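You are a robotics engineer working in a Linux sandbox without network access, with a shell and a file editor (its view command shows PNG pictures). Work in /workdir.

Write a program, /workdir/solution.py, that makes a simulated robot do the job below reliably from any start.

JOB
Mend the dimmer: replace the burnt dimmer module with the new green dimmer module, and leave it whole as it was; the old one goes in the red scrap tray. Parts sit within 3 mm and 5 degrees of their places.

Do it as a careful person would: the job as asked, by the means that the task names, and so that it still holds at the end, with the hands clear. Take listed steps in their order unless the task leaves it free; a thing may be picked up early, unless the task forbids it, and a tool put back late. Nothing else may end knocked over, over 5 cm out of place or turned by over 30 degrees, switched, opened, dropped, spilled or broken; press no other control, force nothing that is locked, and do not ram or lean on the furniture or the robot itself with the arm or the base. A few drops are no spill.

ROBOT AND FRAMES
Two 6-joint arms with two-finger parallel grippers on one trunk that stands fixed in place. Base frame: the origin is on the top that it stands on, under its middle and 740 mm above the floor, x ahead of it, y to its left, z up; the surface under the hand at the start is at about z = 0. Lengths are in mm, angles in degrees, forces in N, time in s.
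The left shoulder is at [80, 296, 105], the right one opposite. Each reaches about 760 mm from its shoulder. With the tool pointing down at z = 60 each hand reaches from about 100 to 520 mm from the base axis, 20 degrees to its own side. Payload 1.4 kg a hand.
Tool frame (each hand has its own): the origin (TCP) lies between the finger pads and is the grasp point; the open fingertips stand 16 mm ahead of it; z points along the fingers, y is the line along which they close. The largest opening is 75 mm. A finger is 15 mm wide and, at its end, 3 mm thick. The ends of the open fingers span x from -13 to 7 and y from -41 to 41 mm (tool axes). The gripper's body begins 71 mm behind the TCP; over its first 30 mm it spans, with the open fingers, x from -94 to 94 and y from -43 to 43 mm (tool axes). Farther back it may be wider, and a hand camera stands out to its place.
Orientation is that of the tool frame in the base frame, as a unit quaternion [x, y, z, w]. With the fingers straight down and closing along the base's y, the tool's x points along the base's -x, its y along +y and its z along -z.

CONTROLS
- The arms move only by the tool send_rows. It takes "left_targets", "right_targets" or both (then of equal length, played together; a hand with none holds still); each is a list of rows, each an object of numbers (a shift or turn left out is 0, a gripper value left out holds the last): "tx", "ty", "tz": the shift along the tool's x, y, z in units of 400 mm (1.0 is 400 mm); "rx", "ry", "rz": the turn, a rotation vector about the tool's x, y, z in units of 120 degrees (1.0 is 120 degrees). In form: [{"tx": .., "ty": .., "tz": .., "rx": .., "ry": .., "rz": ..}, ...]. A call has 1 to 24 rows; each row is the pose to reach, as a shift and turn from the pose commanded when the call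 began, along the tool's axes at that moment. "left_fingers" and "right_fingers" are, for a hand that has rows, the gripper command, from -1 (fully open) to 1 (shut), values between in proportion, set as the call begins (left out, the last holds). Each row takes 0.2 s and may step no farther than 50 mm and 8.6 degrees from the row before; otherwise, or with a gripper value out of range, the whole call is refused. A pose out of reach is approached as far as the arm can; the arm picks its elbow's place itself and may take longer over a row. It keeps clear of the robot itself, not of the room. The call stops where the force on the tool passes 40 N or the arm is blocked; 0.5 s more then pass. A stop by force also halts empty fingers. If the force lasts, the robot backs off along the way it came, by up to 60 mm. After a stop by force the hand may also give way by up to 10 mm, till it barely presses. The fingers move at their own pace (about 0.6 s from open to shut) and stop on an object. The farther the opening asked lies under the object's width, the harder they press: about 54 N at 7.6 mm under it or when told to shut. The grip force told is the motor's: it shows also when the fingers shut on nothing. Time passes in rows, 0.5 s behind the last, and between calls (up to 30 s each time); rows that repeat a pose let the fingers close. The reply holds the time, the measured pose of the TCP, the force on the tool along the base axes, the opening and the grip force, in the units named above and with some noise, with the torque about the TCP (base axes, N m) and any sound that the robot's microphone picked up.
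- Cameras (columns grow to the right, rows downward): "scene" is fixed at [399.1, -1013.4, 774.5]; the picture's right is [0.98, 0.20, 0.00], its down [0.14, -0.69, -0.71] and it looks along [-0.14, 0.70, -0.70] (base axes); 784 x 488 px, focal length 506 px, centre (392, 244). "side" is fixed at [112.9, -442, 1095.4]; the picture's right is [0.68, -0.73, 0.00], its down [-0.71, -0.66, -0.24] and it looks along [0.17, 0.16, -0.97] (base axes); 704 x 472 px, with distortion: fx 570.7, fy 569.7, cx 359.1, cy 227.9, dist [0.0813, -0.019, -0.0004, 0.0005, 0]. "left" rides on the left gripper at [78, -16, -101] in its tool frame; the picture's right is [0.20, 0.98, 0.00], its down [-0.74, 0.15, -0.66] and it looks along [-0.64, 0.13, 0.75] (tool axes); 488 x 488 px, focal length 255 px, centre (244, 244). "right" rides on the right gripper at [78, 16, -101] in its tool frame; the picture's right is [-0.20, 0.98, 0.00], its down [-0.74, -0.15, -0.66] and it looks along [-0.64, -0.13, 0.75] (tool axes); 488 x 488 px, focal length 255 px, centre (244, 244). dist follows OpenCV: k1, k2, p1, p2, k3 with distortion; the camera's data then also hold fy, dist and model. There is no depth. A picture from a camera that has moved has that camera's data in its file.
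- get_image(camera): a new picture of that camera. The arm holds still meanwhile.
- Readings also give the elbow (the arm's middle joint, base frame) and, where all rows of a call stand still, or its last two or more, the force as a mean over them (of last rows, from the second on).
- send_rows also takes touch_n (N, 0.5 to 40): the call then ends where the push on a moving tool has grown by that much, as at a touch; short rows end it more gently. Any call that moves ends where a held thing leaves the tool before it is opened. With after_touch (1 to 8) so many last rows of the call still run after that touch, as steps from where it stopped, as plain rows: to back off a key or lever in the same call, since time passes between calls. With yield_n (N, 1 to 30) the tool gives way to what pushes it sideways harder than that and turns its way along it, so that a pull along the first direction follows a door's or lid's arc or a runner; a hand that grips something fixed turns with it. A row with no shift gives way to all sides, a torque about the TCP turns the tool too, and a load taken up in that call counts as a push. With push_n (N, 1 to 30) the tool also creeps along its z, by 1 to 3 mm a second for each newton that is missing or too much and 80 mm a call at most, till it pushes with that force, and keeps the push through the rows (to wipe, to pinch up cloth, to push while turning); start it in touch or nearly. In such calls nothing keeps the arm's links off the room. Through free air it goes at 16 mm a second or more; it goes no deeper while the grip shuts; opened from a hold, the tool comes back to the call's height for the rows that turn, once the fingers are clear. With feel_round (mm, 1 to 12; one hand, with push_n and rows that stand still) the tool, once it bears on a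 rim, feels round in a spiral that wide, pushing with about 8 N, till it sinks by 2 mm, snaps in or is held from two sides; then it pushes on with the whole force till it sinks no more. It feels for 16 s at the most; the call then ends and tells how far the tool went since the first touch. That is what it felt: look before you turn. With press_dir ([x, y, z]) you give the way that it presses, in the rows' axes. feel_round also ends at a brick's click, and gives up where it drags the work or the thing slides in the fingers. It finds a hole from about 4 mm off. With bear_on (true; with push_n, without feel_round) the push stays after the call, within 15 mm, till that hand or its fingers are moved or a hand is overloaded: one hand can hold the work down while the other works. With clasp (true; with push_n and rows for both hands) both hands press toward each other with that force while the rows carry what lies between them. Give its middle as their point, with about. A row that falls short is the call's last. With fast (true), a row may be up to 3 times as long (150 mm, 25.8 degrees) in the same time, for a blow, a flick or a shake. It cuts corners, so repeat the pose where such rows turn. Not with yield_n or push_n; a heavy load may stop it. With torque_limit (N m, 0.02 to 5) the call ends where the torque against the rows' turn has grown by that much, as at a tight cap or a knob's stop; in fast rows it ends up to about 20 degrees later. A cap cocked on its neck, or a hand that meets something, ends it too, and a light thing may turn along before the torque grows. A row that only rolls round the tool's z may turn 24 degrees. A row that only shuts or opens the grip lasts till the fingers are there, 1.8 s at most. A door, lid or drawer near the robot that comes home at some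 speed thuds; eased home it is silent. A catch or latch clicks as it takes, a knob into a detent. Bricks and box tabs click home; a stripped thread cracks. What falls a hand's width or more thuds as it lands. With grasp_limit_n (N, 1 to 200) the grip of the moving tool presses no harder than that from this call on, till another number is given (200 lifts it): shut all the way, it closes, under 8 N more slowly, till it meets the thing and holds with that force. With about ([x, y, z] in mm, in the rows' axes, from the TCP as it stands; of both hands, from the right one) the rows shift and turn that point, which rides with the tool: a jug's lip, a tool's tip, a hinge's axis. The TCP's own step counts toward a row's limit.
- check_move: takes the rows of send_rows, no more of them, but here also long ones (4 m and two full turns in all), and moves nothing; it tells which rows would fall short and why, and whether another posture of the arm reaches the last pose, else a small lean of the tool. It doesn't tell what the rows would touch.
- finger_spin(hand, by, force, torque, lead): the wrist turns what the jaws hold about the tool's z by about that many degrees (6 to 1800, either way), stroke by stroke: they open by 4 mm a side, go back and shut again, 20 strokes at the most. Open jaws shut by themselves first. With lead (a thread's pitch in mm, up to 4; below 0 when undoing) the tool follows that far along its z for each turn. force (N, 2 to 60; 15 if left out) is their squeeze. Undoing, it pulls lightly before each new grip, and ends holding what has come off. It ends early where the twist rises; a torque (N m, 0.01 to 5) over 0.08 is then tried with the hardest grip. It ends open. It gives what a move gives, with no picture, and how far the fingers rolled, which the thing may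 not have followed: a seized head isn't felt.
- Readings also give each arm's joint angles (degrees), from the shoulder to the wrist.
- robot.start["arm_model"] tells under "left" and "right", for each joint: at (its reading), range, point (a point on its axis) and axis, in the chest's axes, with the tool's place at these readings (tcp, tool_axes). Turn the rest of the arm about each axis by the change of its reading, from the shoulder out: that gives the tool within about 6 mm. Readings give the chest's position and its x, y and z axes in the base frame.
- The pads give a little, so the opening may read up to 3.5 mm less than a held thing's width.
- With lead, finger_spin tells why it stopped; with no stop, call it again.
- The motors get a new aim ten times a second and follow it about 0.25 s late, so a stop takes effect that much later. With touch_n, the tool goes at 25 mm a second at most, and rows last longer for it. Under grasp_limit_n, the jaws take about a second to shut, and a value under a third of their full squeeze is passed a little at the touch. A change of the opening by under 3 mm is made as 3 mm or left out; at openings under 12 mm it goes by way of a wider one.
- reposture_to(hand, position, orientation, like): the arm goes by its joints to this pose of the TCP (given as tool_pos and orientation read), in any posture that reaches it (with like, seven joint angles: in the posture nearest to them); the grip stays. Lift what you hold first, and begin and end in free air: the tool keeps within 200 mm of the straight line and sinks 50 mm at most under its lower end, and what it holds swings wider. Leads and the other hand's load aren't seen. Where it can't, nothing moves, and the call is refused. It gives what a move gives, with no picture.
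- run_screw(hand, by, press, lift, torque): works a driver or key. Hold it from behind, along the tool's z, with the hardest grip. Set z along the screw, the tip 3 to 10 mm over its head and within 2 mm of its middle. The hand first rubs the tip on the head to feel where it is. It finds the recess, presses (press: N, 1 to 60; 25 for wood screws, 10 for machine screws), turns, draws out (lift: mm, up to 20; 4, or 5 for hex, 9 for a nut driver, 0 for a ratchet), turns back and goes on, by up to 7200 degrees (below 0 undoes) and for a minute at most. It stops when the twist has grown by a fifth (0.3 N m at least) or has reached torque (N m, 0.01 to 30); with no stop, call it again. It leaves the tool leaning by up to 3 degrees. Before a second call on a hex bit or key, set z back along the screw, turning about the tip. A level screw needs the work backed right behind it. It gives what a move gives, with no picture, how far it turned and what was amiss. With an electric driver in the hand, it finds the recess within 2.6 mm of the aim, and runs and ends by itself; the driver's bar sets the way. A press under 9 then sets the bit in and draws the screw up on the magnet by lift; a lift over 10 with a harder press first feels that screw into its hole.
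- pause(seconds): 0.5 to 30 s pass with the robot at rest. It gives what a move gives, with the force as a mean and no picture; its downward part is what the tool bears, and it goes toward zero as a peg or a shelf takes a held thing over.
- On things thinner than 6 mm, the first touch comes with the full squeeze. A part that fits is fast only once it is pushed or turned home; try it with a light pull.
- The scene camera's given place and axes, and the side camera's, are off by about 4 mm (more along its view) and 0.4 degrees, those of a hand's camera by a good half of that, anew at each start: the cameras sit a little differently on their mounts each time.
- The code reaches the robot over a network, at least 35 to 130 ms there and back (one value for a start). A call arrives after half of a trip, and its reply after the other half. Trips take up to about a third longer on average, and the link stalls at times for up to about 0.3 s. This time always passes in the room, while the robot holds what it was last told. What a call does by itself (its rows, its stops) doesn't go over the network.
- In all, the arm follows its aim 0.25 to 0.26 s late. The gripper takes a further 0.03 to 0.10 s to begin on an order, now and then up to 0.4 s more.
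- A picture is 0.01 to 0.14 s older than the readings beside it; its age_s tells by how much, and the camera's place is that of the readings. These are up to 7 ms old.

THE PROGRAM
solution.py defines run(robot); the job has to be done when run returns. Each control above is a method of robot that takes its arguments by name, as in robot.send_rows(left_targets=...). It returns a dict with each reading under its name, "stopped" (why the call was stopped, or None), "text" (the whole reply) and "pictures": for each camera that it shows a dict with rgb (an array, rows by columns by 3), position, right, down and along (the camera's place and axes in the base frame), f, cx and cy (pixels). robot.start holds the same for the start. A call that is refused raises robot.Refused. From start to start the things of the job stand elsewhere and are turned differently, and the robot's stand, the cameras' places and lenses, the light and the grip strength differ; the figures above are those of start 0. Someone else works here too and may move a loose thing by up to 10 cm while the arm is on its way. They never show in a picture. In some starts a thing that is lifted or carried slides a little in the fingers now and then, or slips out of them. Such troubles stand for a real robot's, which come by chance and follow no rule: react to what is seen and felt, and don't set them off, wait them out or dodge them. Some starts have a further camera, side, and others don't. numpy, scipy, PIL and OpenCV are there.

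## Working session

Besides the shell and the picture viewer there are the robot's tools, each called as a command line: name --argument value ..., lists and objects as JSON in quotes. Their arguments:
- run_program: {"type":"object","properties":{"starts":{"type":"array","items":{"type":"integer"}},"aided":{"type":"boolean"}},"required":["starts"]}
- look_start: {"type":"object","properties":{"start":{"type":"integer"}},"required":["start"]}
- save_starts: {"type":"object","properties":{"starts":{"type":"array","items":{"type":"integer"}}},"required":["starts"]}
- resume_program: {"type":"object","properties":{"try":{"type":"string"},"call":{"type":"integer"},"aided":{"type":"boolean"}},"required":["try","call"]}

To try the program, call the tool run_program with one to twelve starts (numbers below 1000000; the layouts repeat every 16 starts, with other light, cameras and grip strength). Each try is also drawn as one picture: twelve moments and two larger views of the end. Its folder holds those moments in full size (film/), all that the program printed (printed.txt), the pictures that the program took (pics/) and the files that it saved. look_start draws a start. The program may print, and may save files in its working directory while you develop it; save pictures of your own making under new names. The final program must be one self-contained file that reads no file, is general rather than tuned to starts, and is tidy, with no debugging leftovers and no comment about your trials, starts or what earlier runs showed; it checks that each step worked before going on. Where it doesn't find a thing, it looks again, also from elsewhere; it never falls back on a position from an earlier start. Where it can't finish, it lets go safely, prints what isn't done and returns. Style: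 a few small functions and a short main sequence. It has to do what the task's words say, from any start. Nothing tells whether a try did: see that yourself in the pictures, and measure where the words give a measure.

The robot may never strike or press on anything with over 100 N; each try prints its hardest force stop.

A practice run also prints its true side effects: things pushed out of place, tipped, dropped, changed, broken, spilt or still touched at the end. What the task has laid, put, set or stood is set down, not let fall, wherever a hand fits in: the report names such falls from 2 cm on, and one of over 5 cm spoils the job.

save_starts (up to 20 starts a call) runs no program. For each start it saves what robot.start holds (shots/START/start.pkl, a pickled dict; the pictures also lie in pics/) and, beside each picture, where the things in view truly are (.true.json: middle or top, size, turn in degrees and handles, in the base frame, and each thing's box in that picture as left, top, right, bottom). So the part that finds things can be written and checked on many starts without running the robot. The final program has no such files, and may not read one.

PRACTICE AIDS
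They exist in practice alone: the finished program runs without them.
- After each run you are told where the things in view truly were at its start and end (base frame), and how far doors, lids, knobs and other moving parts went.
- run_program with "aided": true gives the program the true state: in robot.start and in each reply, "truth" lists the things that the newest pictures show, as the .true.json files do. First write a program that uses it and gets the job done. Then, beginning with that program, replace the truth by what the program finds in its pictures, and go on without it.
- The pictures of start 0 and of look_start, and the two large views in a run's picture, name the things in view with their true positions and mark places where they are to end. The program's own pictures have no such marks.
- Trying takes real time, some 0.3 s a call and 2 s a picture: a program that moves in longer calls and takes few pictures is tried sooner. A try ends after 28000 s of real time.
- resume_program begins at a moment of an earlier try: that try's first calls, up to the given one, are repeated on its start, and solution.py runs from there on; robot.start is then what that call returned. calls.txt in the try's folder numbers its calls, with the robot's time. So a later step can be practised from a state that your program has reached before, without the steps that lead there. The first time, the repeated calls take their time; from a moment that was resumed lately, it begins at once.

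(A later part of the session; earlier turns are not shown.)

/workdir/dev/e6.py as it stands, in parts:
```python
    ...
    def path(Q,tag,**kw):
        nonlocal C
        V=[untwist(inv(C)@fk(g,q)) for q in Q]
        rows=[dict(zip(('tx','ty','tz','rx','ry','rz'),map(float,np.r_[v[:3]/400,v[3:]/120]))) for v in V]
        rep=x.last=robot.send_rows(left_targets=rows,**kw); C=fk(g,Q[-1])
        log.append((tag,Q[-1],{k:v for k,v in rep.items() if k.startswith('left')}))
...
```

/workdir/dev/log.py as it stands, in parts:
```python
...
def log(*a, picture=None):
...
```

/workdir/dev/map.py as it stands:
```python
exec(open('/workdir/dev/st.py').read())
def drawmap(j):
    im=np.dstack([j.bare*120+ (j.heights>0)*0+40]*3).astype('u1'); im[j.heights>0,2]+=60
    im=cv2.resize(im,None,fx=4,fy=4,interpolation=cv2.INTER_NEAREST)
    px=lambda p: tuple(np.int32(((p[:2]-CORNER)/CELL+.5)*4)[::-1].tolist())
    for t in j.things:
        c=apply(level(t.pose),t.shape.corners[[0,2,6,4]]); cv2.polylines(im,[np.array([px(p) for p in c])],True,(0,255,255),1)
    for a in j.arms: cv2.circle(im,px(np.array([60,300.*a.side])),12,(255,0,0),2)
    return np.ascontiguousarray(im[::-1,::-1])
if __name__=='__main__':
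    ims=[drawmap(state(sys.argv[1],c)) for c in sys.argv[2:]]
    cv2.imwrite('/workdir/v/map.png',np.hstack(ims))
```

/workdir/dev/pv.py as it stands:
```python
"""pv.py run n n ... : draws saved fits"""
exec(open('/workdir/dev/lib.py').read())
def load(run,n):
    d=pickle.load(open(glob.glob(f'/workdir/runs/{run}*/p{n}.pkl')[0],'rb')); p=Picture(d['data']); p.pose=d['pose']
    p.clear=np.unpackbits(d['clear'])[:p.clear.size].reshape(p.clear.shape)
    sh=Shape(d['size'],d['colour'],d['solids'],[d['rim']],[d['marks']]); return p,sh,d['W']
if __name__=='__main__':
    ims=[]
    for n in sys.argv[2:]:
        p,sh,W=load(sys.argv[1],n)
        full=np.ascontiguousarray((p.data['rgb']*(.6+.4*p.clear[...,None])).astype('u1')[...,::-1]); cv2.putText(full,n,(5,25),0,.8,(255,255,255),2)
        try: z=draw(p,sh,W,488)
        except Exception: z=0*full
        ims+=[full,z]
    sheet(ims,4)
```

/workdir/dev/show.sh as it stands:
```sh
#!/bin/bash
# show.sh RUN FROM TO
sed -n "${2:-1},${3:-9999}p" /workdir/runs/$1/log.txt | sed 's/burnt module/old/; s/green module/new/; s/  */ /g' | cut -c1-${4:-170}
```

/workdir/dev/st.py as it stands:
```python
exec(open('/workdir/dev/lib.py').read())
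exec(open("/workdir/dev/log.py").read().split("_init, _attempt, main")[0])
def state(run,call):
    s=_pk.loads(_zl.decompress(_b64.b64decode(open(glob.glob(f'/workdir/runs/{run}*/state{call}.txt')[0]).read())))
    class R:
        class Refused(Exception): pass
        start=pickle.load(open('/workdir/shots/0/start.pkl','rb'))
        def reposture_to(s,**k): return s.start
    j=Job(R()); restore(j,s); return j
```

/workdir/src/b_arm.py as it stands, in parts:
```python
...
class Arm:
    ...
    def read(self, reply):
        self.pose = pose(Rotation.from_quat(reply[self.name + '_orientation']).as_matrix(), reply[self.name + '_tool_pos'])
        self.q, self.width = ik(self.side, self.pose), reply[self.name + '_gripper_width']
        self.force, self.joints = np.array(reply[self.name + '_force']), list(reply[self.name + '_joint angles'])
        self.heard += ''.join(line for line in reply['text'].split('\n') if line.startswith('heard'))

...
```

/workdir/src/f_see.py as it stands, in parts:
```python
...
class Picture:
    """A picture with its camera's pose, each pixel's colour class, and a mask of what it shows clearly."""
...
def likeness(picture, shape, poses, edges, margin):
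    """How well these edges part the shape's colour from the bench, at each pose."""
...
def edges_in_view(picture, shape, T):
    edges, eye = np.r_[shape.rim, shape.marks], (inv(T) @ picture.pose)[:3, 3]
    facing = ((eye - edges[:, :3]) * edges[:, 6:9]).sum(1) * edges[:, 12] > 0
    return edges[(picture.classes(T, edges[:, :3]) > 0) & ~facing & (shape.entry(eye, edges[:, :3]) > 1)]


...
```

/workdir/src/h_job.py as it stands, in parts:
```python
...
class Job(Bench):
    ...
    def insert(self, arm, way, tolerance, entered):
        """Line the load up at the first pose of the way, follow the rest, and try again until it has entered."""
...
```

run_program --starts '[304,305,306,307,308,309,310,311,314,315,317,319]' --aided true

```text
start 304: the program ran to its end; ended at 916 s after 439 calls; force stops 0; side effects: none; picture: runs/051_start304/film.png
truly, at the start (base frame, mm): dimmer base middle [454.0, -552.0, 6.0], turned -72.0 degrees; green dimmer module middle [275.0, -348.0, 20.0], turned -43.0 degrees; dimmer cover middle [454.0, -552.0, 21.0], turned -72.0 degrees; dimmer knob middle [454.0, -552.0, 43.0], turned -72.0 degrees; red scrap tray top [175.0, -8.0, 4.0], turned -15.0 degrees; masking tape middle [359.0, 274.0, 13.0], turned 39.0 degrees; bench bin middle [246.0, 416.0, 30.0], turned -47.0 degrees; scrap tray middle [175.0, -8.0, 15.0], turned -15.0 degrees; leaflet middle [530.0, -25.0, 133.0], turned -60.0 degrees; bench bin middle [69.0, 593.0, 30.0], turned -43.0 degrees
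truly, at the end (base frame, mm): dimmer base middle [194.0, 120.0, 6.0], turned -28.0 degrees; green dimmer module middle [194.0, 120.0, 24.0], turned -28.0 degrees; dimmer cover middle [301.0, 272.0, 34.0], turned 2.0 degrees; dimmer knob middle [240.0, 215.0, 9.0], turned -27.0 degrees; burnt dimmer module middle [172.0, -6.0, 24.0], turned 165.0 degrees; red scrap tray top [175.0, -8.0, 4.0], turned -15.0 degrees; leaflet middle [530.0, -25.0, 133.0], turned -60.0 degrees; bench bin middle [246.0, 416.0, 30.0], turned -47.0 degrees; bench bin middle [69.0, 593.0, 30.0], turned -43.0 degrees; scrap tray middle [175.0, -8.0, 15.0], turned -15.0 degrees; masking tape middle [359.0, 274.0, 13.0], turned 39.0 degrees
stopped early
L22 take the knob off | trouble: the dimmer has moved
L44 take the knob off | trouble: the dimmer is not where it was expected
L345 fit the new module | trouble: the right arm cannot reach there
L442 fit the new module | trouble: the new module does not go in
L483 fit the cover | trouble: the cover is not where it was expected
L528 fit the cover | trouble: the cover is not where it was expected
L568 fit the cover | trouble: no clear way for the right arm
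L573 fit the cover | trouble: no clear way for the right arm
calls 439 clock 916.4

start 305: the program ran to its end; ended at 536 s after 278 calls; force stops 1, the hardest at 40 N; side effects: none; picture: runs/051_start305/film.png
truly, at the start (base frame, mm): dimmer base middle [224.0, 183.0, 6.0], turned -127.0 degrees; green dimmer module middle [222.0, -40.0, 20.0], turned -120.0 degrees; dimmer cover middle [224.0, 183.0, 21.0], turned -127.0 degrees; dimmer knob middle [224.0, 183.0, 43.0], turned -127.0 degrees; red scrap tray top [123.0, 561.0, 4.0], turned -80.0 degrees; leaflet middle [496.0, 109.0, 133.0], turned -98.0 degrees; bench bin middle [668.0, -280.0, 30.0], turned -88.0 degrees; masking tape middle [648.0, 540.0, 13.0], turned -6.0 degrees; scrap tray middle [123.0, 561.0, 15.0], turned -80.0 degrees
truly, at the end (base frame, mm): dimmer base middle [226.0, 184.0, 6.0], turned -128.0 degrees; green dimmer module middle [226.0, 184.0, 24.0], turned -127.0 degrees; dimmer cover middle [226.0, 184.0, 21.0], turned -127.0 degrees; dimmer knob middle [226.0, 184.0, 43.0], turned -129.0 degrees; burnt dimmer module middle [116.0, 562.0, 24.0], turned -18.0 degrees; red scrap tray top [123.0, 561.0, 4.0], turned -80.0 degrees; scrap tray middle [123.0, 561.0, 15.0], turned -80.0 degrees
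calls 278 clock 535.7

start 306: the program ran to its end; ended at 477 s after 251 calls; force stops 0; side effects: none; picture: runs/051_start306/film.png
truly, at the start (base frame, mm): dimmer base middle [284.0, 252.0, 6.0], turned -55.0 degrees; green dimmer module middle [100.0, 54.0, 20.0], turned 103.0 degrees; dimmer cover middle [284.0, 252.0, 21.0], turned -55.0 degrees; dimmer knob middle [284.0, 252.0, 43.0], turned -55.0 degrees; red scrap tray top [503.0, 394.0, 4.0], turned -135.0 degrees; scrap tray middle [503.0, 394.0, 15.0], turned -135.0 degrees; leaflet middle [551.0, -29.0, 133.0], turned -150.0 degrees; bench bin middle [274.0, -458.0, 30.0], turned -133.0 degrees
truly, at the end (base frame, mm): dimmer base middle [283.0, 248.0, 6.0], turned -55.0 degrees; green dimmer module middle [283.0, 248.0, 24.0], turned 125.0 degrees; dimmer cover middle [283.0, 248.0, 21.0], turned -55.0 degrees; dimmer knob middle [283.0, 248.0, 43.0], turned -55.0 degrees; burnt dimmer module middle [495.0, 384.0, 24.0], turned -104.0 degrees; red scrap tray top [503.0, 394.0, 4.0], turned -135.0 degrees; bench bin middle [274.0, -458.0, 30.0], turned -133.0 degrees; scrap tray middle [503.0, 394.0, 15.0], turned -135.0 degrees; leaflet middle [551.0, -29.0, 133.0], turned -150.0 degrees
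calls 251 clock 477.2

start 307: the program ran to its end; ended at 461 s after 254 calls; force stops 0; side effects: none; picture: runs/051_start307/film.png
truly, at the start (base frame, mm): dimmer base middle [238.0, -284.0, 6.0], turned -100.0 degrees; green dimmer module middle [374.0, -162.0, 20.0], turned -115.0 degrees; dimmer cover middle [238.0, -284.0, 21.0], turned -100.0 degrees; dimmer knob middle [238.0, -284.0, 43.0], turned -100.0 degrees; red scrap tray top [153.0, 42.0, 4.0], turned -13.0 degrees; masking tape middle [359.0, 345.0, 13.0], turned 39.0 degrees; leaflet middle [570.0, -40.0, 133.0], turned -41.0 degrees; scrap tray middle [153.0, 42.0, 15.0], turned -13.0 degrees
truly, at the end (base frame, mm): dimmer base middle [239.0, -279.0, 6.0], turned -100.0 degrees; green dimmer module middle [239.0, -279.0, 24.0], turned -100.0 degrees; dimmer cover middle [239.0, -279.0, 21.0], turned -100.0 degrees; dimmer knob middle [239.0, -279.0, 43.0], turned -101.0 degrees; burnt dimmer module middle [154.0, 46.0, 24.0], turned 167.0 degrees; red scrap tray top [153.0, 42.0, 4.0], turned -13.0 degrees; masking tape middle [359.0, 345.0, 13.0], turned 39.0 degrees; scrap tray middle [153.0, 42.0, 15.0], turned -13.0 degrees; leaflet middle [570.0, -40.0, 133.0], turned -41.0 degrees
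L181 fit the cover | trouble: the cover did not snap home
calls 254 clock 461.1

start 308: the program ran to its end; ended at 453 s after 236 calls; force stops 0; side effects: none; picture: runs/051_start308/film.png
truly, at the start (base frame, mm): dimmer base middle [275.0, 187.0, 6.0], turned -143.0 degrees; green dimmer module middle [247.0, 48.0, 20.0], turned -112.0 degrees; dimmer cover middle [275.0, 187.0, 21.0], turned -143.0 degrees; dimmer knob middle [275.0, 187.0, 43.0], turned -143.0 degrees; red scrap tray top [697.0, 162.0, 4.0], turned -178.0 degrees; leaflet middle [539.0, -136.0, 133.0], turned -173.0 degrees; scrap tray middle [697.0, 162.0, 15.0], turned -178.0 degrees; masking tape middle [740.0, -348.0, 13.0], turned -96.0 degrees
truly, at the end (base frame, mm): dimmer base middle [271.0, 184.0, 6.0], turned -142.0 degrees; green dimmer module middle [271.0, 184.0, 24.0], turned -142.0 degrees; dimmer cover middle [271.0, 184.0, 21.0], turned -142.0 degrees; dimmer knob middle [271.0, 184.0, 43.0], turned -142.0 degrees; burnt dimmer module middle [702.0, 158.0, 24.0], turned -26.0 degrees; red scrap tray top [697.0, 162.0, 4.0], turned -178.0 degrees; leaflet middle [539.0, -136.0, 133.0], turned -173.0 degrees
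calls 236 clock 452.6

start 309: the program ran to its end; ended at 467 s after 243 calls; force stops 0; side effects: none; picture: runs/051_start309/film.png
truly, at the start (base frame, mm): dimmer base middle [264.0, -342.0, 6.0], turned -26.0 degrees; green dimmer module middle [351.0, -526.0, 20.0], turned -93.0 degrees; dimmer cover middle [264.0, -342.0, 21.0], turned -26.0 degrees; dimmer knob middle [264.0, -342.0, 43.0], turned -26.0 degrees; red scrap tray top [182.0, -141.0, 4.0], turned -46.0 degrees; leaflet middle [578.0, -161.0, 133.0], turned -82.0 degrees; scrap tray middle [182.0, -141.0, 15.0], turned -46.0 degrees; masking tape middle [698.0, 190.0, 13.0], turned -6.0 degrees; bench bin middle [718.0, 370.0, 30.0], turned -92.0 degrees
truly, at the end (base frame, mm): dimmer base middle [263.0, -344.0, 6.0], turned -26.0 degrees; green dimmer module middle [263.0, -344.0, 24.0], turned -26.0 degrees; dimmer cover middle [263.0, -344.0, 21.0], turned -26.0 degrees; dimmer knob middle [263.0, -344.0, 43.0], turned -26.0 degrees; burnt dimmer module middle [179.0, -143.0, 24.0], turned -167.0 degrees; red scrap tray top [182.0, -141.0, 4.0], turned -46.0 degrees
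L92 put the burnt module in the tray | trouble: the left arm was stopped: stopped in row 8 (left hand): the held thing left the tool; the commanded pose is now the measu
calls 243 clock 467.1

start 310: the program ran to its end; ended at 480 s after 245 calls; force stops 0; side effects: none; picture: runs/051_start310/film.png
truly, at the start (base frame, mm): dimmer base middle [229.0, -214.0, 6.0], turned -121.0 degrees; green dimmer module middle [314.0, -373.0, 20.0], turned -150.0 degrees; dimmer cover middle [229.0, -214.0, 21.0], turned -121.0 degrees; dimmer knob middle [229.0, -214.0, 43.0], turned -121.0 degrees; red scrap tray top [344.0, 290.0, 4.0], turned -102.0 degrees; scrap tray middle [344.0, 290.0, 15.0], turned -102.0 degrees; masking tape middle [698.0, 290.0, 13.0], turned -6.0 degrees; leaflet middle [600.0, -13.0, 133.0], turned -102.0 degrees; bench bin middle [718.0, 470.0, 30.0], turned -92.0 degrees; bench bin middle [718.0, -530.0, 30.0], turned -88.0 degrees
truly, at the end (base frame, mm): dimmer base middle [227.0, -216.0, 6.0], turned -122.0 degrees; green dimmer module middle [227.0, -216.0, 24.0], turned -122.0 degrees; dimmer cover middle [227.0, -216.0, 21.0], turned -122.0 degrees; dimmer knob middle [227.0, -216.0, 43.0], turned -121.0 degrees; burnt dimmer module middle [346.0, 298.0, 24.0], turned 79.0 degrees; red scrap tray top [344.0, 290.0, 4.0], turned -102.0 degrees; scrap tray middle [344.0, 290.0, 15.0], turned -102.0 degrees
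calls 245 clock 480.1

start 311: the program ran to its end; ended at 392 s after 193 calls; force stops 0; side effects: none; picture: runs/051_start311/film.png
truly, at the start (base frame, mm): dimmer base middle [248.0, -112.0, 6.0], turned -104.0 degrees; green dimmer module middle [326.0, -431.0, 20.0], turned -6.0 degrees; dimmer cover middle [248.0, -112.0, 21.0], turned -104.0 degrees; dimmer knob middle [248.0, -112.0, 43.0], turned -104.0 degrees; red scrap tray top [267.0, 354.0, 4.0], turned -58.0 degrees; scrap tray middle [267.0, 354.0, 15.0], turned -58.0 degrees; leaflet middle [551.0, -57.0, 133.0], turned -108.0 degrees; masking tape middle [648.0, 340.0, 13.0], turned -6.0 degrees; bench bin middle [668.0, 520.0, 30.0], turned -92.0 degrees; bench bin middle [668.0, -480.0, 30.0], turned -88.0 degrees
truly, at the end (base frame, mm): dimmer base middle [249.0, -106.0, 6.0], turned -103.0 degrees; green dimmer module middle [249.0, -106.0, 24.0], turned 77.0 degrees; dimmer cover middle [249.0, -106.0, 21.0], turned -103.0 degrees; dimmer knob middle [249.0, -106.0, 43.0], turned -103.0 degrees; burnt dimmer module middle [256.0, 357.0, 24.0], turned 122.0 degrees; red scrap tray top [267.0, 354.0, 4.0], turned -58.0 degrees; scrap tray middle [267.0, 354.0, 15.0], turned -58.0 degrees
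calls 193 clock 392.4

start 314: the program ran to its end; ended at 621 s after 319 calls; force stops 0; side effects: none; picture: runs/051_start314/film.png
truly, at the start (base frame, mm): dimmer base middle [400.0, -76.0, 6.0], turned -96.0 degrees; green dimmer module middle [235.0, -141.0, 20.0], turned -156.0 degrees; dimmer cover middle [400.0, -76.0, 21.0], turned -96.0 degrees; dimmer knob middle [400.0, -76.0, 43.0], turned -96.0 degrees; red scrap tray top [265.0, 319.0, 4.0], turned -66.0 degrees; scrap tray middle [265.0, 319.0, 15.0], turned -66.0 degrees; leaflet middle [579.0, -84.0, 133.0], turned -91.0 degrees; masking tape middle [698.0, 290.0, 13.0], turned -6.0 degrees; bench bin middle [718.0, 470.0, 30.0], turned -92.0 degrees; bench bin middle [718.0, -530.0, 30.0], turned -88.0 degrees
truly, at the end (base frame, mm): dimmer base middle [395.0, -82.0, 6.0], turned -92.0 degrees; green dimmer module middle [395.0, -82.0, 24.0], turned -92.0 degrees; dimmer cover middle [395.0, -82.0, 21.0], turned -92.0 degrees; dimmer knob middle [395.0, -82.0, 43.0], turned -92.0 degrees; burnt dimmer module middle [262.0, 319.0, 24.0], turned 114.0 degrees; red scrap tray top [265.0, 319.0, 4.0], turned -66.0 degrees; scrap tray middle [265.0, 319.0, 15.0], turned -66.0 degrees
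L34 take the knob off | trouble: the dimmer is not where it was expected
calls 319 clock 620.8

start 315: the program ran to its end; ended at 464 s after 241 calls; force stops 0; side effects: none; picture: runs/051_start315/film.png
truly, at the start (base frame, mm): dimmer base middle [372.0, -249.0, 6.0], turned -109.0 degrees; green dimmer module middle [484.0, -344.0, 20.0], turned 158.0 degrees; dimmer cover middle [372.0, -249.0, 21.0], turned -109.0 degrees; dimmer knob middle [372.0, -249.0, 43.0], turned -109.0 degrees; red scrap tray top [278.0, -85.0, 4.0], turned 33.0 degrees; masking tape middle [288.0, 416.0, 13.0], turned 39.0 degrees; scrap tray middle [278.0, -85.0, 15.0], turned 33.0 degrees; bench bin middle [175.0, 557.0, 30.0], turned -47.0 degrees; leaflet middle [506.0, 69.0, 133.0], turned -43.0 degrees
truly, at the end (base frame, mm): dimmer base middle [375.0, -249.0, 6.0], turned -109.0 degrees; green dimmer module middle [375.0, -249.0, 24.0], turned -109.0 degrees; dimmer cover middle [375.0, -249.0, 21.0], turned -109.0 degrees; dimmer knob middle [375.0, -249.0, 43.0], turned -111.0 degrees; burnt dimmer module middle [284.0, -87.0, 24.0], turned 33.0 degrees; red scrap tray top [278.0, -85.0, 4.0], turned 33.0 degrees; bench bin middle [175.0, 557.0, 30.0], turned -47.0 degrees; masking tape middle [288.0, 416.0, 13.0], turned 39.0 degrees
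L109 fit the new module | trouble: the dimmer has moved
calls 241 clock 463.7

start 317: the program ran to its end; ended at 567 s after 303 calls; force stops 0; side effects: none; picture: runs/051_start317/film.png
truly, at the start (base frame, mm): dimmer base middle [365.0, 284.0, 6.0], turned 24.0 degrees; green dimmer module middle [435.0, 413.0, 20.0], turned -78.0 degrees; dimmer cover middle [365.0, 284.0, 21.0], turned 24.0 degrees; dimmer knob middle [365.0, 284.0, 43.0], turned 24.0 degrees; red scrap tray top [134.0, 113.0, 4.0], turned 71.0 degrees; scrap tray middle [134.0, 113.0, 15.0], turned 71.0 degrees; leaflet middle [66.0, 574.0, 133.0], turned 42.0 degrees
truly, at the end (base frame, mm): dimmer base middle [360.0, 280.0, 6.0], turned 24.0 degrees; green dimmer module middle [360.0, 280.0, 24.0], turned -156.0 degrees; dimmer cover middle [360.0, 280.0, 21.0], turned 24.0 degrees; dimmer knob middle [360.0, 280.0, 43.0], turned 23.0 degrees; red scrap tray top [134.0, 113.0, 4.0], turned 71.0 degrees; leaflet middle [66.0, 574.0, 133.0], turned 42.0 degrees
L97 take the cover off | trouble: the left arm was stopped: stopped in row 16 (left hand): the held thing left the tool; the commanded pose is now the meas
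L140 fit the new module | trouble: the left arm was stopped: stopped in row 6 (left hand): the held thing left the tool; the commanded pose is now the measu
L178 fit the cover | trouble: the cover has moved
calls 303 clock 567.0

start 319: the program ran to its end; ended at 492 s after 251 calls; force stops 1, the hardest at 40 N; side effects: none; picture: runs/051_start319/film.png
truly, at the start (base frame, mm): dimmer base middle [396.0, -173.0, 6.0], turned 14.0 degrees; green dimmer module middle [292.0, -252.0, 20.0], turned 173.0 degrees; dimmer cover middle [396.0, -173.0, 21.0], turned 14.0 degrees; dimmer knob middle [396.0, -173.0, 43.0], turned 14.0 degrees; red scrap tray top [200.0, 18.0, 4.0], turned -83.0 degrees; masking tape middle [359.0, 345.0, 13.0], turned 39.0 degrees; bench bin middle [246.0, 486.0, 30.0], turned -47.0 degrees; scrap tray middle [200.0, 18.0, 15.0], turned -83.0 degrees; leaflet middle [576.0, 16.0, 133.0], turned -57.0 degrees
truly, at the end (base frame, mm): dimmer base middle [394.0, -170.0, 6.0], turned 14.0 degrees; green dimmer module middle [394.0, -169.0, 24.0], turned -166.0 degrees; dimmer cover middle [394.0, -170.0, 21.0], turned 14.0 degrees; dimmer knob middle [394.0, -170.0, 43.0], turned 14.0 degrees; burnt dimmer module middle [196.0, 19.0, 24.0], turned -25.0 degrees; red scrap tray top [200.0, 18.0, 4.0], turned -83.0 degrees; masking tape middle [359.0, 345.0, 13.0], turned 39.0 degrees; bench bin middle [246.0, 486.0, 30.0], turned -47.0 degrees; scrap tray middle [200.0, 18.0, 15.0], turned -83.0 degrees
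calls 251 clock 491.6
```

```bash
cd /workdir; dev/show.sh 051_start304 1 125 150 | grep -vE "travel|miss|lower|pull|held|offset" | awk '/true:/{if(p)print;p=0;next}{print;p=($1=="spot"&&$3<.9)||/at call/}'; echo ...; dev/show.sh 051_start304 125 490 130 | grep -E "STEP|park|choose|take|trouble|station|spot|!!|check" | cut -c1-110
```

```text
STEP find the things call 2 t 2.1
survey leaflet 0.4 [533.81 -22.3 0. 0. 0. -59.79] 
survey scrap tray 0.52 [179.89 -6.43 0. 0. 0. 165.16] 
survey dimmer 0.39 [ 241.6 -467.15 0. 0. 0. -37.43] 
survey new module 0.85 [ 276.88 -347.98 0. 0. 0. 137.16] 
STEP take the knob off call 7 t 16.0
choose dimmer [(60, 'right'), (53, 'right'), (48, 'right'), (9, 'right')] 
 spot dimmer 0.38 [ 268.78 -306.23 3.23 0.35 0.35 -42.93] [p0]
 true: base [ 454 -552 6] y-72 t0 | new [ 275 -348 20] y-43 t0 | cover [ 454 -552 21] y-72 t0 | knob [ 454 -552 43] y-72 t0
 spot dimmer 0.28 [ 101.69 -590.47 -23.58 -0.31 -0.4 -48.18] [p1]
 true: base [ 454 -552 6] y-72 t0 | new [ 275 -348 20] y-43 t0 | cover [ 454 -552 21] y-72 t0 | knob [ 454 -552 43] y-72 t0
 spot dimmer 0.6 [ 162.65 -631.8 0.74 -0.09 -0. -47.69] [p2]
 true: base [ 454 -552 6] y-72 t0 | new [ 275 -348 20] y-43 t0 | cover [ 454 -552 21] y-72 t0 | knob [ 454 -552 43] y-72 t0
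 spot dimmer 1.0 [ 162.79 -628.85 4.8 0.37 1.48 -49.49] [p3]
trouble: the dimmer has moved
 at call 15
 true: base [ 454 -552 6] y-72 t0 | new [ 275 -348 20] y-43 t0 | cover [ 454 -552 21] y-72 t0 | knob [ 454 -552 43] y-72 t0
choose dimmer [(60, 'right'), (53, 'right'), (48, 'right'), (35, 'right')] 
 spot dimmer 0.35 [ 155.14 -634.47 -0.2 1.63 1.74 -48.2 ] [p4]
 true: base [ 454 -552 6] y-72 t0 | new [ 275 -348 20] y-43 t0 | cover [ 454 -552 21] y-72 t0 | knob [ 454 -552 43] y-72 t0
 spot dimmer 0.07 [ 158.43 -633.77 -1.32 0.81 2.35 -49.85] [p5]
 true: base [ 454 -552 6] y-72 t0 | new [ 275 -348 20] y-43 t0 | cover [ 454 -552 21] y-72 t0 | knob [ 454 -552 43] y-72 t0
 spot dimmer 0.38 [ 156.68 -636.54 -8.9 -0.02 0.03 -48.21] [p6]
 true: base [ 454 -552 6] y-72 t0 | new [ 275 -348 20] y-43 t0 | cover [ 454 -552 21] y-72 t0 | knob [ 454 -552 43] y-72 t0
 spot dimmer 0.07 [ 167.77 -637.31 1.6 0.93 2.42 -49.56] [p7]
 true: base [ 454 -552 6] y-72 t0 | new [ 275 -348 20] y-43 t0 | cover [ 454 -552 21] y-72 t0 | knob [ 454 -552 43] y-72 t0
 spot dimmer 0.28 [ 163.32 -635.43 7.96 0.45 1.41 -48.49] [p8]
 true: base [ 454 -552 6] y-72 t0 | new [ 275 -348 20] y-43 t0 | cover [ 454 -552 21] y-72 t0 | knob [ 454 -552 43] y-72 t0
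 spot dimmer 0.32 [ 156.9 -642.54 8.59 1.13 2.23 -48.19] [p9]
 true: base [ 454 -552 6] y-72 t0 | new [ 275 -348 20] y-43 t0 | cover [ 454 -552 21] y-72 t0 | knob [ 454 -552 43] y-72 t0
trouble: the dimmer is not where it was expected
 at call 27
 true: base [ 454 -552 6] y-72 t0 | new [ 275 -348 20] y-43 t0 | cover [ 454 -552 21] y-72 t0 | knob [ 454 -552 43] y-72 t0
 spot dimmer 0.29 [ 163.86 -641.44 -8.54 0.02 -0.12 -48.14] [p10]
 true: base [ 454 -552 6] y-72 t0 | new [ 275 -348 20] y-43 t0 | cover [ 454 -552 21] y-72 t0 | knob [ 454 -552 43] y-72 t0
 spot dimmer 0.04 [ 60.86 -658.39 -28.3 -0.05 -0.13 -19.39] [p11]
 true: base [ 454 -552 6] y-72 t0 | new [ 275 -348 20] y-43 t0 | cover [ 454 -552 21] y-72 t0 | knob [ 454 -552 43] y-72 t0
 spot dimmer 0.27 [ 47.2 -527.37 -11.09 -0.13 0.13 -48.33] [p12]
 true: base [ 454 -552 6] y-72 t0 | new [ 275 -348 20] y-43 t0 | cover [ 454 -552 21] y-72 t0 | knob [ 454 -552 43] y-72 t0
 spot dimmer 0.24 [ 45.07 -544.63 -30.82 -0.23 -0.04 -48.64] [p13]
 true: base [ 454 -552 6] y-72 t0 | new [ 275 -348 20] y-43 t0 | cover [ 454 -552 21] y-72 t0 | knob [ 454 -552 43] y-72 t0
 spot dimmer 1.0 [ 443.5 -556.12 4.59 0.23 0.1 -75.62] [p14]
choose dimmer [(67, 'right'), (51, 'right'), (49, 'right')] 
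 spot dimmer 0.99 [ 457.63 -555.26 1.87 1.87 -1.31 -74.44] [p15]
station right 3000 8.33 2.75 [210. 120. -30.] False [-0.49 0.41 -0.77] 
station left 42 -8.36 -5.73 [ 270. -240. 150.] False [-0.5 0.18 -0.85] 
choose dimmer [(15, 'right'), (15, 'right'), (-1, 'right')] 
 spot dimmer 0.99 [ 459.1 -551.96 1.47 2.1 -1.19 -73.99] [p16]
take dimmer right 58.0 [ 2.77 -0.66 2.57 0.01 0.42 -0.37] 
park dimmer 56.98 17.26 [ 390. -510. 0. -0. -0. -120.] 
choose dimmer [(70, 'right'), (65, 'right'), (20, 'right'), (64, 'right'), (-18, 'right'), (42, 'right'), (-116, 'right'), (-54, 'right')] 
 spot dimmer 0.99 [ 390.44 -507.15 2.55 1.62 0.07 -120.14] [p19]
take dimmer right 58.0 [ 1.37 -0.03 0.92 0. 0.57 -0.16] 
 spot dimmer 0.96 [205.74 121.79 12.61 1.07 3.44 -27.99] [p21]
 spot dimmer 0.85 [208.64 113.93 0.29 -0.31 2.94 -28.3 ] [p23]
 true: base [211 118 6] y-26 t0 | new [ 275 -348 20] y-43 t0 | cover [211 118 21] y-26 t0 | knob [211 118 43] y-26 t0
hold [0.13 1.37 0.28 0.29 0.41 0.35] [ 1.1 1.1 28. ] 
choose knob [(74, 'left'), (52, 'left'), (34, 'left'), (29, 'left'), (-5, 'left')] 
 spot dimmer 0.94 [214.86 94.17 7.65 -2.78 -6.73 -27.88] [p24]
take knob left 31.0 [ 0.53 1.64 -0.74 -0.43 0.01 -0.03] 
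 !! 103 send_rows ['heard: pop'] None
park knob 49.81 10.88 [240. 210. 0. 0. 0. -30.] 
...
STEP take the cover off call 112 t 207.4
choose cover [(-34, 'left'), (-20, 'left'), (-58, 'left')] 
 spot dimmer 0.98 [208.5 87.12 18.36 -4. -6.86 -27.18] [p27]
take cover left 58.3 [-0.78 0.63 0.37 -0.27 -0.02 -0.03] 
 !! 124 send_rows ['heard: pop'] None
park cover -15.04 -3.12 [270. 270. 0. 0. 0. 0.] 
STEP put the old in the tray call 134 t 254.0
choose old [(9, 'left'), (7, 'left'), (-5, 'left'), (-18, 'left'), (3, 'right'), (13, 'right'), (4, 'right'), 
 spot dimmer 1.0 [204.65 118.46 2.2 0.86 2.96 -29.33] [p30]
take old right 36.7 [ 1.75 -0.54 -4.16 0.72 0.69 -0.13] 
 spot scrap tray 1.0 [170.48 -4.76 5.13 3.51 -0.92 161.16] [p33]
 spot scrap tray 0.93 [169.4 -5.02 4.04 6.75 -2.08 161.52] [p34]
STEP fit the new module call 167 t 324.6
choose new module [(63, 'right'), (43, 'right'), (28, 'right'), (-12, 'right')] 
 spot new module 0.91 [ 277.3 -345.81 1.6 0.62 -2.03 134.16] [p35]
take new module right 37.1 [ 0.85 1.29 0.91 -0.04 0.23 0.34] 
 spot dimmer 0.96 [208.66 122.37 5.69 0.6 1.69 -29.13] [p37]
trouble: the right arm cannot reach there
 spot dimmer 1.0 [207.27 120.51 3.73 0.5 2.74 -28.58] [p78]
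trouble: the new module does not go in
 spot dimmer 1.0 [186.28 124.13 6.3 0.87 1.87 -31.07] [p103]
choose dimmer [(66, 'left'), (61, 'left'), (-81, 'left'), (77, 'right'), (36, 'right'), (-65, 'right'), (64, '
 spot dimmer 0.97 [189.47 123.15 5.71 0.48 2.43 -30.92] [p109]
check new module 0.91 [-0.33 0.35 0.43 0.83 0.13 -0.04] [p110]
STEP fit the cover call 363 t 745.2
choose cover [(-10, 'left'), (30, 'left'), (-15, 'left'), (-56, 'left')] 
 spot cover 0.56 [319.51 269.04 33.59 -0.88 -16.11 -0.61] [p111]
 spot cover 0.42 [314.71 262.86 29.39 1.79 -2.3 6.9 ] [p112]
trouble: the cover is not where it was expected
 spot cover 0.64 [315.21 278.01 9.72 3.96 -0.5 2.52] [p113]
 spot cover 0.6 [313.63 256.58 21.54 0.63 0.02 8.67] [p114]
```

```bash
cd /workdir; python dev/map.py 051_start304 7 112; python dev/pv.py 051_start304 3 2; ls runs/051_start304/pics | head -8; python - <<'E'
import cv2,glob,numpy as np
a=cv2.imread('/workdir/v/map.png'); b=cv2.imread('/workdir/v/m.png')[:488,:976]; c=cv2.imread(sorted(glob.glob('/workdir/runs/051_start304/pics/*scene.png'))[-1])
out=np.zeros((480+488,1760,3),'u1'); out[:480,:a.shape[1]]=a; out[480:,:784]=c; out[480:,784:]=b; cv2.imwrite('/workdir/v/m.png',cv2.resize(out,None,fx=.9,fy=.9,interpolation=cv2.INTER_AREA))
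E
dev/show.sh 051_start304 150 200 170 | grep -A7 "park cover"
```

```text
000_left.json
000_left.png
000_right.json
000_right.png
000_scene.json
000_scene.png
000_side.json
000_side.png
```

View /workdir/v/m.png

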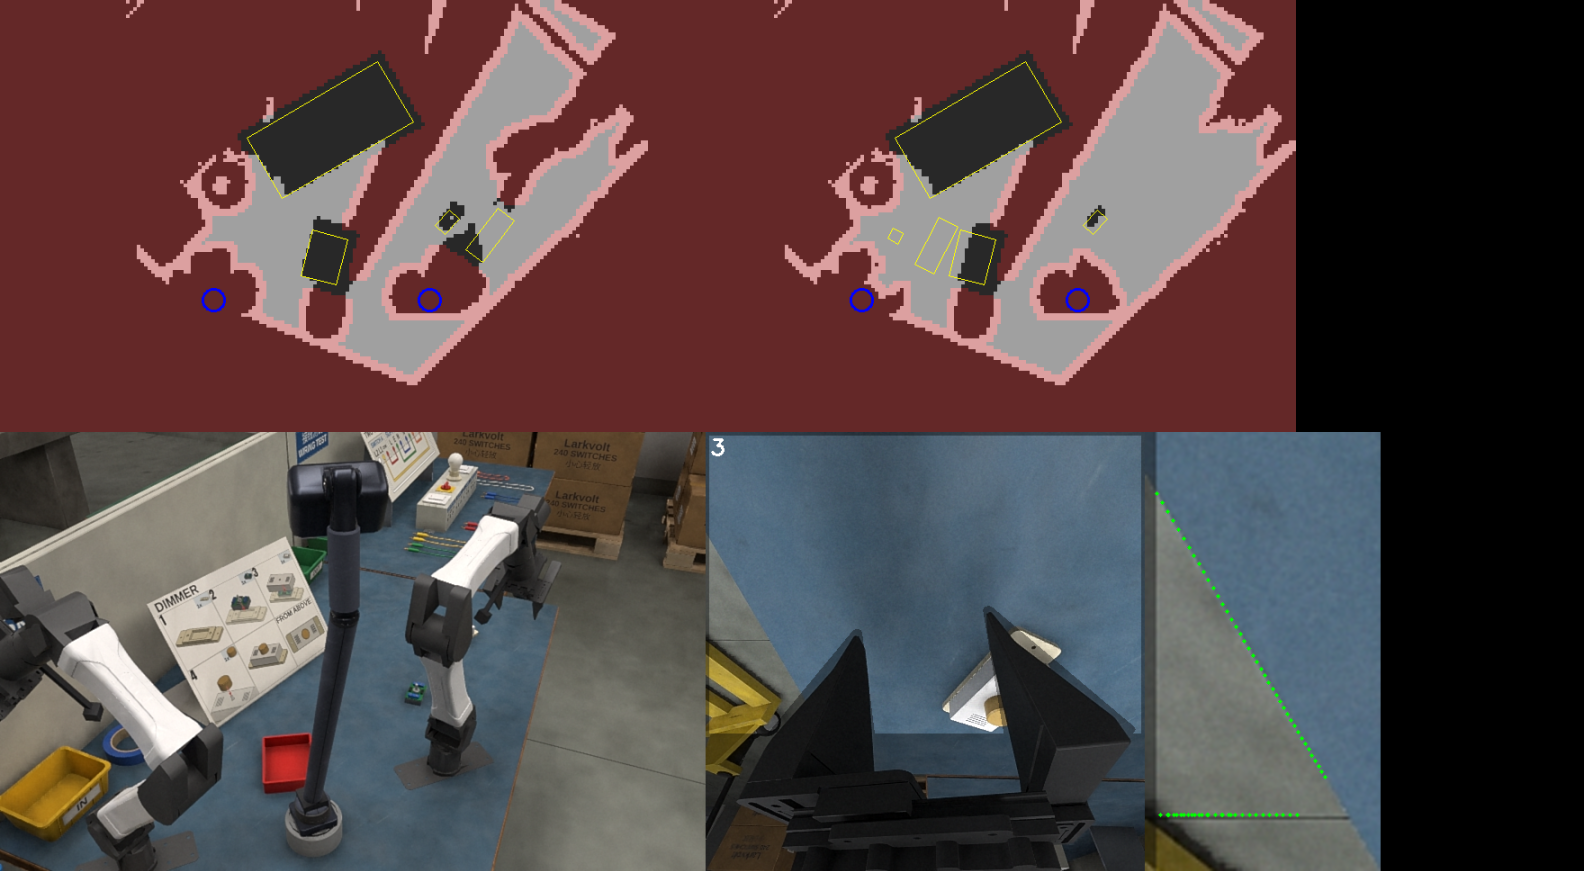

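```bash
cd /workdir; for d in runs/049* runs/050* runs/051*; do echo -n "$(basename $d | cut -c1-3,10-): "; grep -E "^park (knob|cover)" $d/log.txt | awk '{printf "%s %d/%d  ", $2,$3,$4}'; grep -E "^station" $d/log.txt | awk '{printf "%s %d ", substr($2,1,1),$4}'; echo " | misses $(grep -c ' miss ' $d/log.txt)"; done; ls runs/*/pics/000_scene.png | wc -l; ls runs/*/pics/000_side.png | wc -l
```

```text
049107: knob 55/23  cover 51/21  r 16 l 16  | misses 18
04916: knob 60/29  cover 48/17  r 12 l 21  | misses 20
04917: knob 59/33  cover 54/32  r 18 l 11  | misses 20
04920: knob 60/26  cover 50/16  r 21 l 8  | misses 33
04927: knob 54/30  cover 53/24  r 14 l 16  | misses 23
04936: knob 63/28  cover 56/23  r 22 l 7  | misses 19
04943: knob 56/24  cover 51/21  r 12 l 10 r 11 l 13  | misses 19
04959: knob 42/18  cover 20/17  r 13 l 10  | misses 20
050200: knob 59/27  cover 56/33  r 0 l 20  | misses 28
050201: knob 63/27  cover 48/22  r 16 l 21  | misses 17
050202: knob 59/28  cover 63/27  r 21 l 22 r 21 l 19  | misses 35
050204: knob 63/27  cover 63/26  r 21 l 14  | misses 15
050205: knob 61/26  cover 61/29  r 22 l 21  | misses 27
050206: knob 63/26  cover 58/33  r 22 l 22  | misses 21
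050207: knob 51/22  cover 46/24  r 21 l 19  | misses 22
050208: knob 63/35  cover 57/26  r 12 l 22  | misses 20
050209: knob 62/26  cover 58/31  r 20 l 8  | misses 20
050210: knob 56/30  cover 29/14  r 20 l 22  | misses 24
050211: knob 59/36  cover 57/32  r 6 l 20  | misses 30
050213: knob 61/26  cover 53/33  r 22 l 22  | misses 34
051304: knob 49/10  cover -15/-3  r 8 l -8  | misses 65
051305: knob 54/21  cover 41/13  r 16 l 7 r 16 l 13  | misses 34
051306: knob 62/34  cover 59/30  r 20 l 22  | misses 23
051307: knob 58/36  cover 57/32  r -16 l 20  | misses 27
051308: knob 63/26  cover 55/20  r 17 l 7  | misses 27
051309: knob 60/27  cover 55/36  r 21 l 20  | misses 22
051310: knob 59/25  cover 53/25  r 21 l 22  | misses 25
051311: knob 51/17  cover 51/30  r 22 l 20  | misses 16
051314: knob 63/31  cover 56/35  r 21 l 19  | misses 27
051315: knob 60/37  cover 53/37  r 0 l 3  | misses 22
051317: knob 60/27  cover 60/25  r 21 l 22  | misses 37
051319: knob 59/24  cover 57/28  r 21 l 22 r 21 l 20  | misses 26
92
92
```

```bash
cd /workdir; cat > dev/spots.py <<'E'
import sys; sys.path.insert(0,'dev')
from pv import *
import re,collections
R=collections.defaultdict(list)
for d in sorted(glob.glob('runs/04[89]*')+glob.glob('runs/05*')):
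    for m in re.finditer(r'spot ([a-z ]+) ([\d.]+) .*\[p(\d+)\]',open(d+'/log.txt').read()):
        if float(m[2])>.75:
            p,sh,W=load(d[5:],m[3]); n=len(edges_in_view(p,sh,W)); p2=Picture(p.data); p2.pose=p.pose
            R[m[1]].append((n/(len(sh.rim)+len(sh.marks)),n,float(likeness(p,sh,W,sh.rim,3)),d[5:8]+d[14:],m[3]))
for k,v in R.items():
    print(k,len(v),'frac',np.percentile([x[0] for x in v],[0,2,10,50]),'like',np.percentile([x[2] for x in v],[0,2,10,50]))
    print('  ',[(round(a,2),b,round(c,2),d,e) for a,b,c,d,e in sorted(v)[:5]])
    print('  ',[(round(a,2),b,round(c,2),d,e) for a,b,c,d,e in sorted(v,key=lambda x:x[2])[:5]])
E
python dev/spots.py
```

```text
dimmer 551 frac [0.06 0.24 0.28 0.41] like [0.02 0.25 0.31 0.49]
   [(0.06, 54, 0.2, '050207', '29'), (0.11, 72, 0.02, '051304', '3'), (0.13, 89, 0.1, '051304', '14'), (0.17, 162, 0.2, '050204', '23'), (0.17, 164, 0.09, '050205', '38')]
   [(0.11, 72, 0.02, '051304', '3'), (0.17, 164, 0.09, '050205', '38'), (0.13, 89, 0.1, '051304', '14'), (0.24, 160, 0.2, '051314', '20'), (0.06, 54, 0.2, '050207', '29')]
scrap tray 78 frac [0.28 0.3  0.35 0.39] like [0.23 0.28 0.35 0.46]
   [(0.28, 109, 0.35, '051315', '13'), (0.3, 118, 0.31, '04920', '16'), (0.3, 118, 0.4, '051305', '0'), (0.32, 125, 0.39, '051307', '16'), (0.33, 131, 0.27, '051311', '12')]
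   [(0.37, 148, 0.23, '051317', '19'), (0.33, 131, 0.27, '051311', '12'), (0.39, 156, 0.28, '051310', '12'), (0.36, 143, 0.28, '051305', '20'), (0.36, 143, 0.3, '048107', '24')]
new module 41 frac [0.51 0.55 0.57 0.59] like [0.62 0.63 0.64 0.71]
   [(0.51, 249, 0.64, '051314', '37'), (0.56, 274, 0.64, '050202', '22'), (0.57, 278, 0.68, '04827', '20'), (0.57, 278, 0.68, '04927', '15'), (0.57, 279, 0.69, '051311', '14')]
   [(0.64, 313, 0.62, '04916', '20'), (0.58, 286, 0.63, '050209', '17'), (0.56, 274, 0.64, '050202', '22'), (0.58, 285, 0.64, '04943', '18'), (0.51, 249, 0.64, '051314', '37')]
cover 49 frac [0.16 0.18 0.26 0.58] like [0.06 0.07 0.34 0.65]
   [(0.16, 62, 0.26, '051304', '135'), (0.18, 69, 0.06, '04827', '62'), (0.21, 79, 0.07, '04827', '51'), (0.24, 92, 0.35, '051304', '117'), (0.25, 94, 0.34, '051304', '127')]
   [(0.18, 69, 0.06, '04827', '62'), (0.21, 79, 0.07, '04827', '51'), (0.16, 62, 0.26, '051304', '135'), (0.27, 101, 0.32, '051304', '121'), (0.26, 98, 0.34, '051304', '124')]
knob 34 frac [0.54 0.54 0.54 0.54] like [0.62 0.67 0.7  0.71]
   [(0.54, 51, 0.62, '04943', '37'), (0.54, 51, 0.7, '04927', '35'), (0.54, 51, 0.7, '050211', '44'), (0.54, 51, 0.71, '048100', '35'), (0.54, 51, 0.71, '050210', '39')]
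   [(0.54, 51, 0.62, '04943', '37'), (0.55, 52, 0.7, '050206', '33'), (0.54, 51, 0.7, '04927', '35'), (0.54, 51, 0.7, '050211', '44'), (0.55, 52, 0.71, '04959', '43')]
burnt module 8 frac [0.26 0.27 0.27 0.35] like [0.14 0.15 0.2  0.26]
   [(0.26, 55, 0.24, '04820', '25'), (0.27, 56, 0.22, '04820', '35'), (0.27, 56, 0.23, '04820', '45'), (0.35, 72, 0.28, '048107', '25'), (0.36, 75, 0.37, '04820', '52')]
   [(0.42, 88, 0.14, '04820', '47'), (0.27, 56, 0.22, '04820', '35'), (0.27, 56, 0.23, '04820', '45'), (0.26, 55, 0.24, '04820', '25'), (0.35, 72, 0.28, '048107', '25')]
```

```bash
cd /workdir; dev/show.sh 051_start304 195 345 120 | grep -E "offset|miss|trouble|travel" | awk '{if($1=="offset")printf "\n%s", substr($0,1,80); else printf " |%s", substr($0,1,50)}' | head -42; echo; python - <<'E'
exec(open('/workdir/dev/st.py').read())
import os
for f in sorted(glob.glob('/workdir/runs/051_start304/state*.txt'),key=lambda s:int(s.split('state')[1][:-4]))[7:10]:
    c=f.split('state')[1][:-4]; j=state('051_start304',c); print(c,j.arms[1].q,j.arms[1].goal)
E
```

```text
 offset 0.94 [ -1.82 8.5 20.33 9.23 10.79 178.99] [ 2.6 3.3 -0.3] [p40] | miss [ 1.03 10.91 0.2 2.14 -0.02 -0.13] 
 offset 0.97 [ -3.49 3.03 20.26 9.69 12.2 179.07] [ 0.8 0.7 -1. ] [p41] | miss [-0.52 5.5 1.01 1.24 0.25 -0.3 ] 
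 offset 0.97 [ -4.08 1.67 20.32 9.32 12.48 179.07] [ 0.2 -0.4 -1.7] [p42] | miss [-1.1 4.15 1.18 1.06 0.02 -0.27] 
 offset 0.98 [ -2.51 5.23 20.17 8.76 11.47 178.79] [ 0. -0.6 -1.1] [p43] | miss [ 0.38 7.69 0.77 1.71 -0.3 0.1 ] 
 offset 0.89 [ 5.83 10.55 11.93 -0.29 2.33 -179.57] [ 0.5 -0.2 5.4] [p44] | travel right spread 20 least 1.13 ends 1.13 high 
 offset 0.97 [ -4.44 1.61 17.48 8.7 12.58 178.97] [ 1.1 2.3 -0.1] [p45] | miss [ 0.26 5.98 3.66 1. -0.36 -0.12] 
 offset 0.97 [ -5.27 2.68 20.71 10.47 12.19 178.92] [1.2 2.7 0.2] [p46] | miss [-0.87 6.59 0.45 1.24 0.76 -0.23] 
 offset 0.97 [ -4.12 -1.13 20.47 9.51 13.04 178.79] [ 1.1 1.3 -1. ] [p47] | miss [ 0.33 2.85 1.04 0.7 0.16 -0.03] 
 offset 0.98 [ -4.68 1.3 20.03 8.89 11.82 179.03] [1.1 3.6 0.4] [p48] | miss [-0.21 5.3 1.26 1.48 -0.24 -0.17] 
 offset 0.99 [ -4.64 7.74 20.84 9.46 10.7 179.1 ] [ 1.8 3.2 -0.6] [p49] | miss [-0.32 11.58 -0.24 2.2 0.12 -0.26] 
 offset 0.98 [ -4.28 5.28 22.42 9.71 11.47 178.86] [1.5 2.2 1. ] [p50] | miss [-0.13 8.94 -1.63 1.71 0.29 -0.07] 
 offset 0.84 [ 1.34 4.81 12.11 -1.06 1.11 -179.7 ] [1.9 1. 6.5] [p51]
 offset 0.98 [ -4.17 -3.52 15.38 9.13 13.83 178.75] [0.9 1.9 0. ] [p52] | miss [ 0.83 1.28 6.4 0.2 -0.08 0.01] 
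 offset 0.97 [ -5.18 7. 20.49 9.61 11.15 179.04] [ 1.8 3. -0.1] [p53] | miss [-0.82 10.89 0.19 1.91 0.21 -0.23] 
 offset 0.97 [ -4.51 1.58 21.22 10.15 12.34 178.87] [2.1 3.7 0.4] [p54] | miss [-0.17 5.43 -0. 1.15 0.56 -0.15] 
 offset 0.98 [ -4.96 -0.28 21.63 9.04 12.76 178.82] [ 1. 1.1 -0.7] [p55] | miss [-0.63 3.52 -0.12 0.88 -0.13 -0.01] 
 offset 0.97 [ -4.2 3.31 22.95 9. 11.64 179.11] [-0.1 0.2 -0.3] [p56] | miss [-0.04 6.91 -1.92 1.6 -0.18 -0.25] 
 offset 0.97 [ -4.1 1.22 22.47 9.64 11.99 178.97] [1.2 2.5 0.2] [p57] | miss [ 0.12 4.89 -1.21 1.37 0.23 -0.18] 
 offset 0.86 [ 2.86 8.21 12.02 -0.1 2.01 -179.75] [1.1 2.8 6. ] [p58] | travel right spread 20 least 2.05 ends 2.05 high 
 offset 0.98 [ -3.91 -0.32 15.84 8.82 13.27 178.68] [2. 2.8 0.1] [p59] | miss [ 0.96 4.34 5.46 0.56 -0.26 0.14] 
 offset 0.99 [ -5.02 0.5 20.15 9.77 12.21 179.07] [-0.5 -1.9 -0.7] [p60] | miss [-0.53 4.5 1.26 1.23 0.31 -0.31] 
 offset 0.95 [ -4.54 6.96 20.51 9.73 10.8 179. ] [ 1.7 1.3 -0.3] [p61] | miss [-0.19 10.84 0.15 2.13 0.3 -0.19] 
 offset 0.99 [ -4.7 5.95 22.94 10.01 11.13 179.14] [ 1.6 0.6 -0.7] [p62] | miss [-0.57 9.54 -2.14 1.92 0.46 -0.36] 
 offset 0.99 [ -5.22 0.25 19.84 8.91 12.46 178.91] [2.1 2.8 0.3] [p63] | miss [-0.72 4.29 1.61 1.07 -0.22 -0.07] 
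 offset 0.97 [ -4.1 4.43 22.89 9.79 11.66 179.14] [ 0.5 1.1 -1. ] [p64] | miss [ 0.05 8.03 -2.02 1.58 0.32 -0.37] 
 offset 0.87 [ 3.19 7.23 11.83 -0.89 1.38 -179.98] [1.8 2.5 7. ] [p65] | travel right spread 20 least 0.69 ends 0.69 high 
 offset 0.99 [ -5.37 -1.46 16.86 9. 13.2 178.92] [ 2.3 2.5 -0.5] [p66] | miss [-0.55 3.05 4.77 0.6 -0.17 -0.11] 
 offset 0.98 [ -2.77 7.32 22.37 9.87 10.87 179.1 ] [-0.7 -1.4 -1. ] [p67] | miss [ 1.39 10.98 -1.93 2.08 0.38 -0.31] 
 offset 0.99 [ -4.1 0.61 18.84 9.46 12.53 178.68] [2.2 2.3 0. ] [p68] | miss [0.49 4.79 2.43 1.03 0.15 0.1 ] 
 offset 0.98 [ -5.06 6.25 21.76 9.81 11.14 179.2 ] [ 0.4 0.9 -0.7] [p69] | miss [-0.79 9.99 -0.98 1.91 0.32 -0.41] 
 offset 0.99 [ -4. 3.23 22.13 8.86 11.68 179.09] [ 1.6 1.7 -1. ] [p70] | miss [ 0.25 6.93 -1.13 1.57 -0.27 -0.21] 
 offset 0.99 [ -4.7 1.71 21.26 9.01 11.76 179.16] [1.6 2.2 0.4] [p71] | miss [-0.34 5.55 -0.01 1.52 -0.18 -0.3 ] 
 offset 0.93 [ 2.6 6.36 12.49 1.34 -1. 179.68] [1.6 2.8 6.6] [p72]
 offset 0.97 [ -4.22 1.02 16.77 9.3 12.31 178.48] [ 1.9 1.9 -0.2] [p73] | miss [0.55 5.48 4.43 1.17 0.07 0.33] 
 offset 0.97 [ -4.14 7.7 18.66 -9.39 -10.51 -179.25] [1.3 2.3 0.6] [p74] | miss [ 0.51 11.79 1.89 2.29 0.03 -0.78] 
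 offset 0.97 [ -4.36 8.39 18.42 9.25 10.8 179.18] [ 1.3 3.1 -0.1] [p75] | miss [ 0.21 12.52 2.03 2.13 -0.03 -0.32] 
 offset 0.99 [ -4.91 2.39 21.66 9.66 11.66 178.99] [1.7 2.9 0.9] [p76] | miss [-0.61 6.17 -0.45 1.58 0.25 -0.2 ] 
 offset 0.98 [ -4.47 2.7 20.04 9.56 11.71 178.89] [1. 3. 0.6] [p77] | miss [-0.02 6.69 1.05 1.55 0.2 -0.1 ]  |trouble: the right arm cannot reach there
269 [62.18 52.   48.43 87.26  8.5  90.85] [62.12 52.67 45.91 88.    8.26 90.45]
341 [ 79.13  41.07  67.37  69.9    0.79 -70.12] [ 79.01  41.1   67.67  69.52   0.83 -70.45]
363 [66.96 38.2  62.66 79.68 -0.05 98.28] [67.15 37.84 62.32 79.84 -0.   98.08]
```

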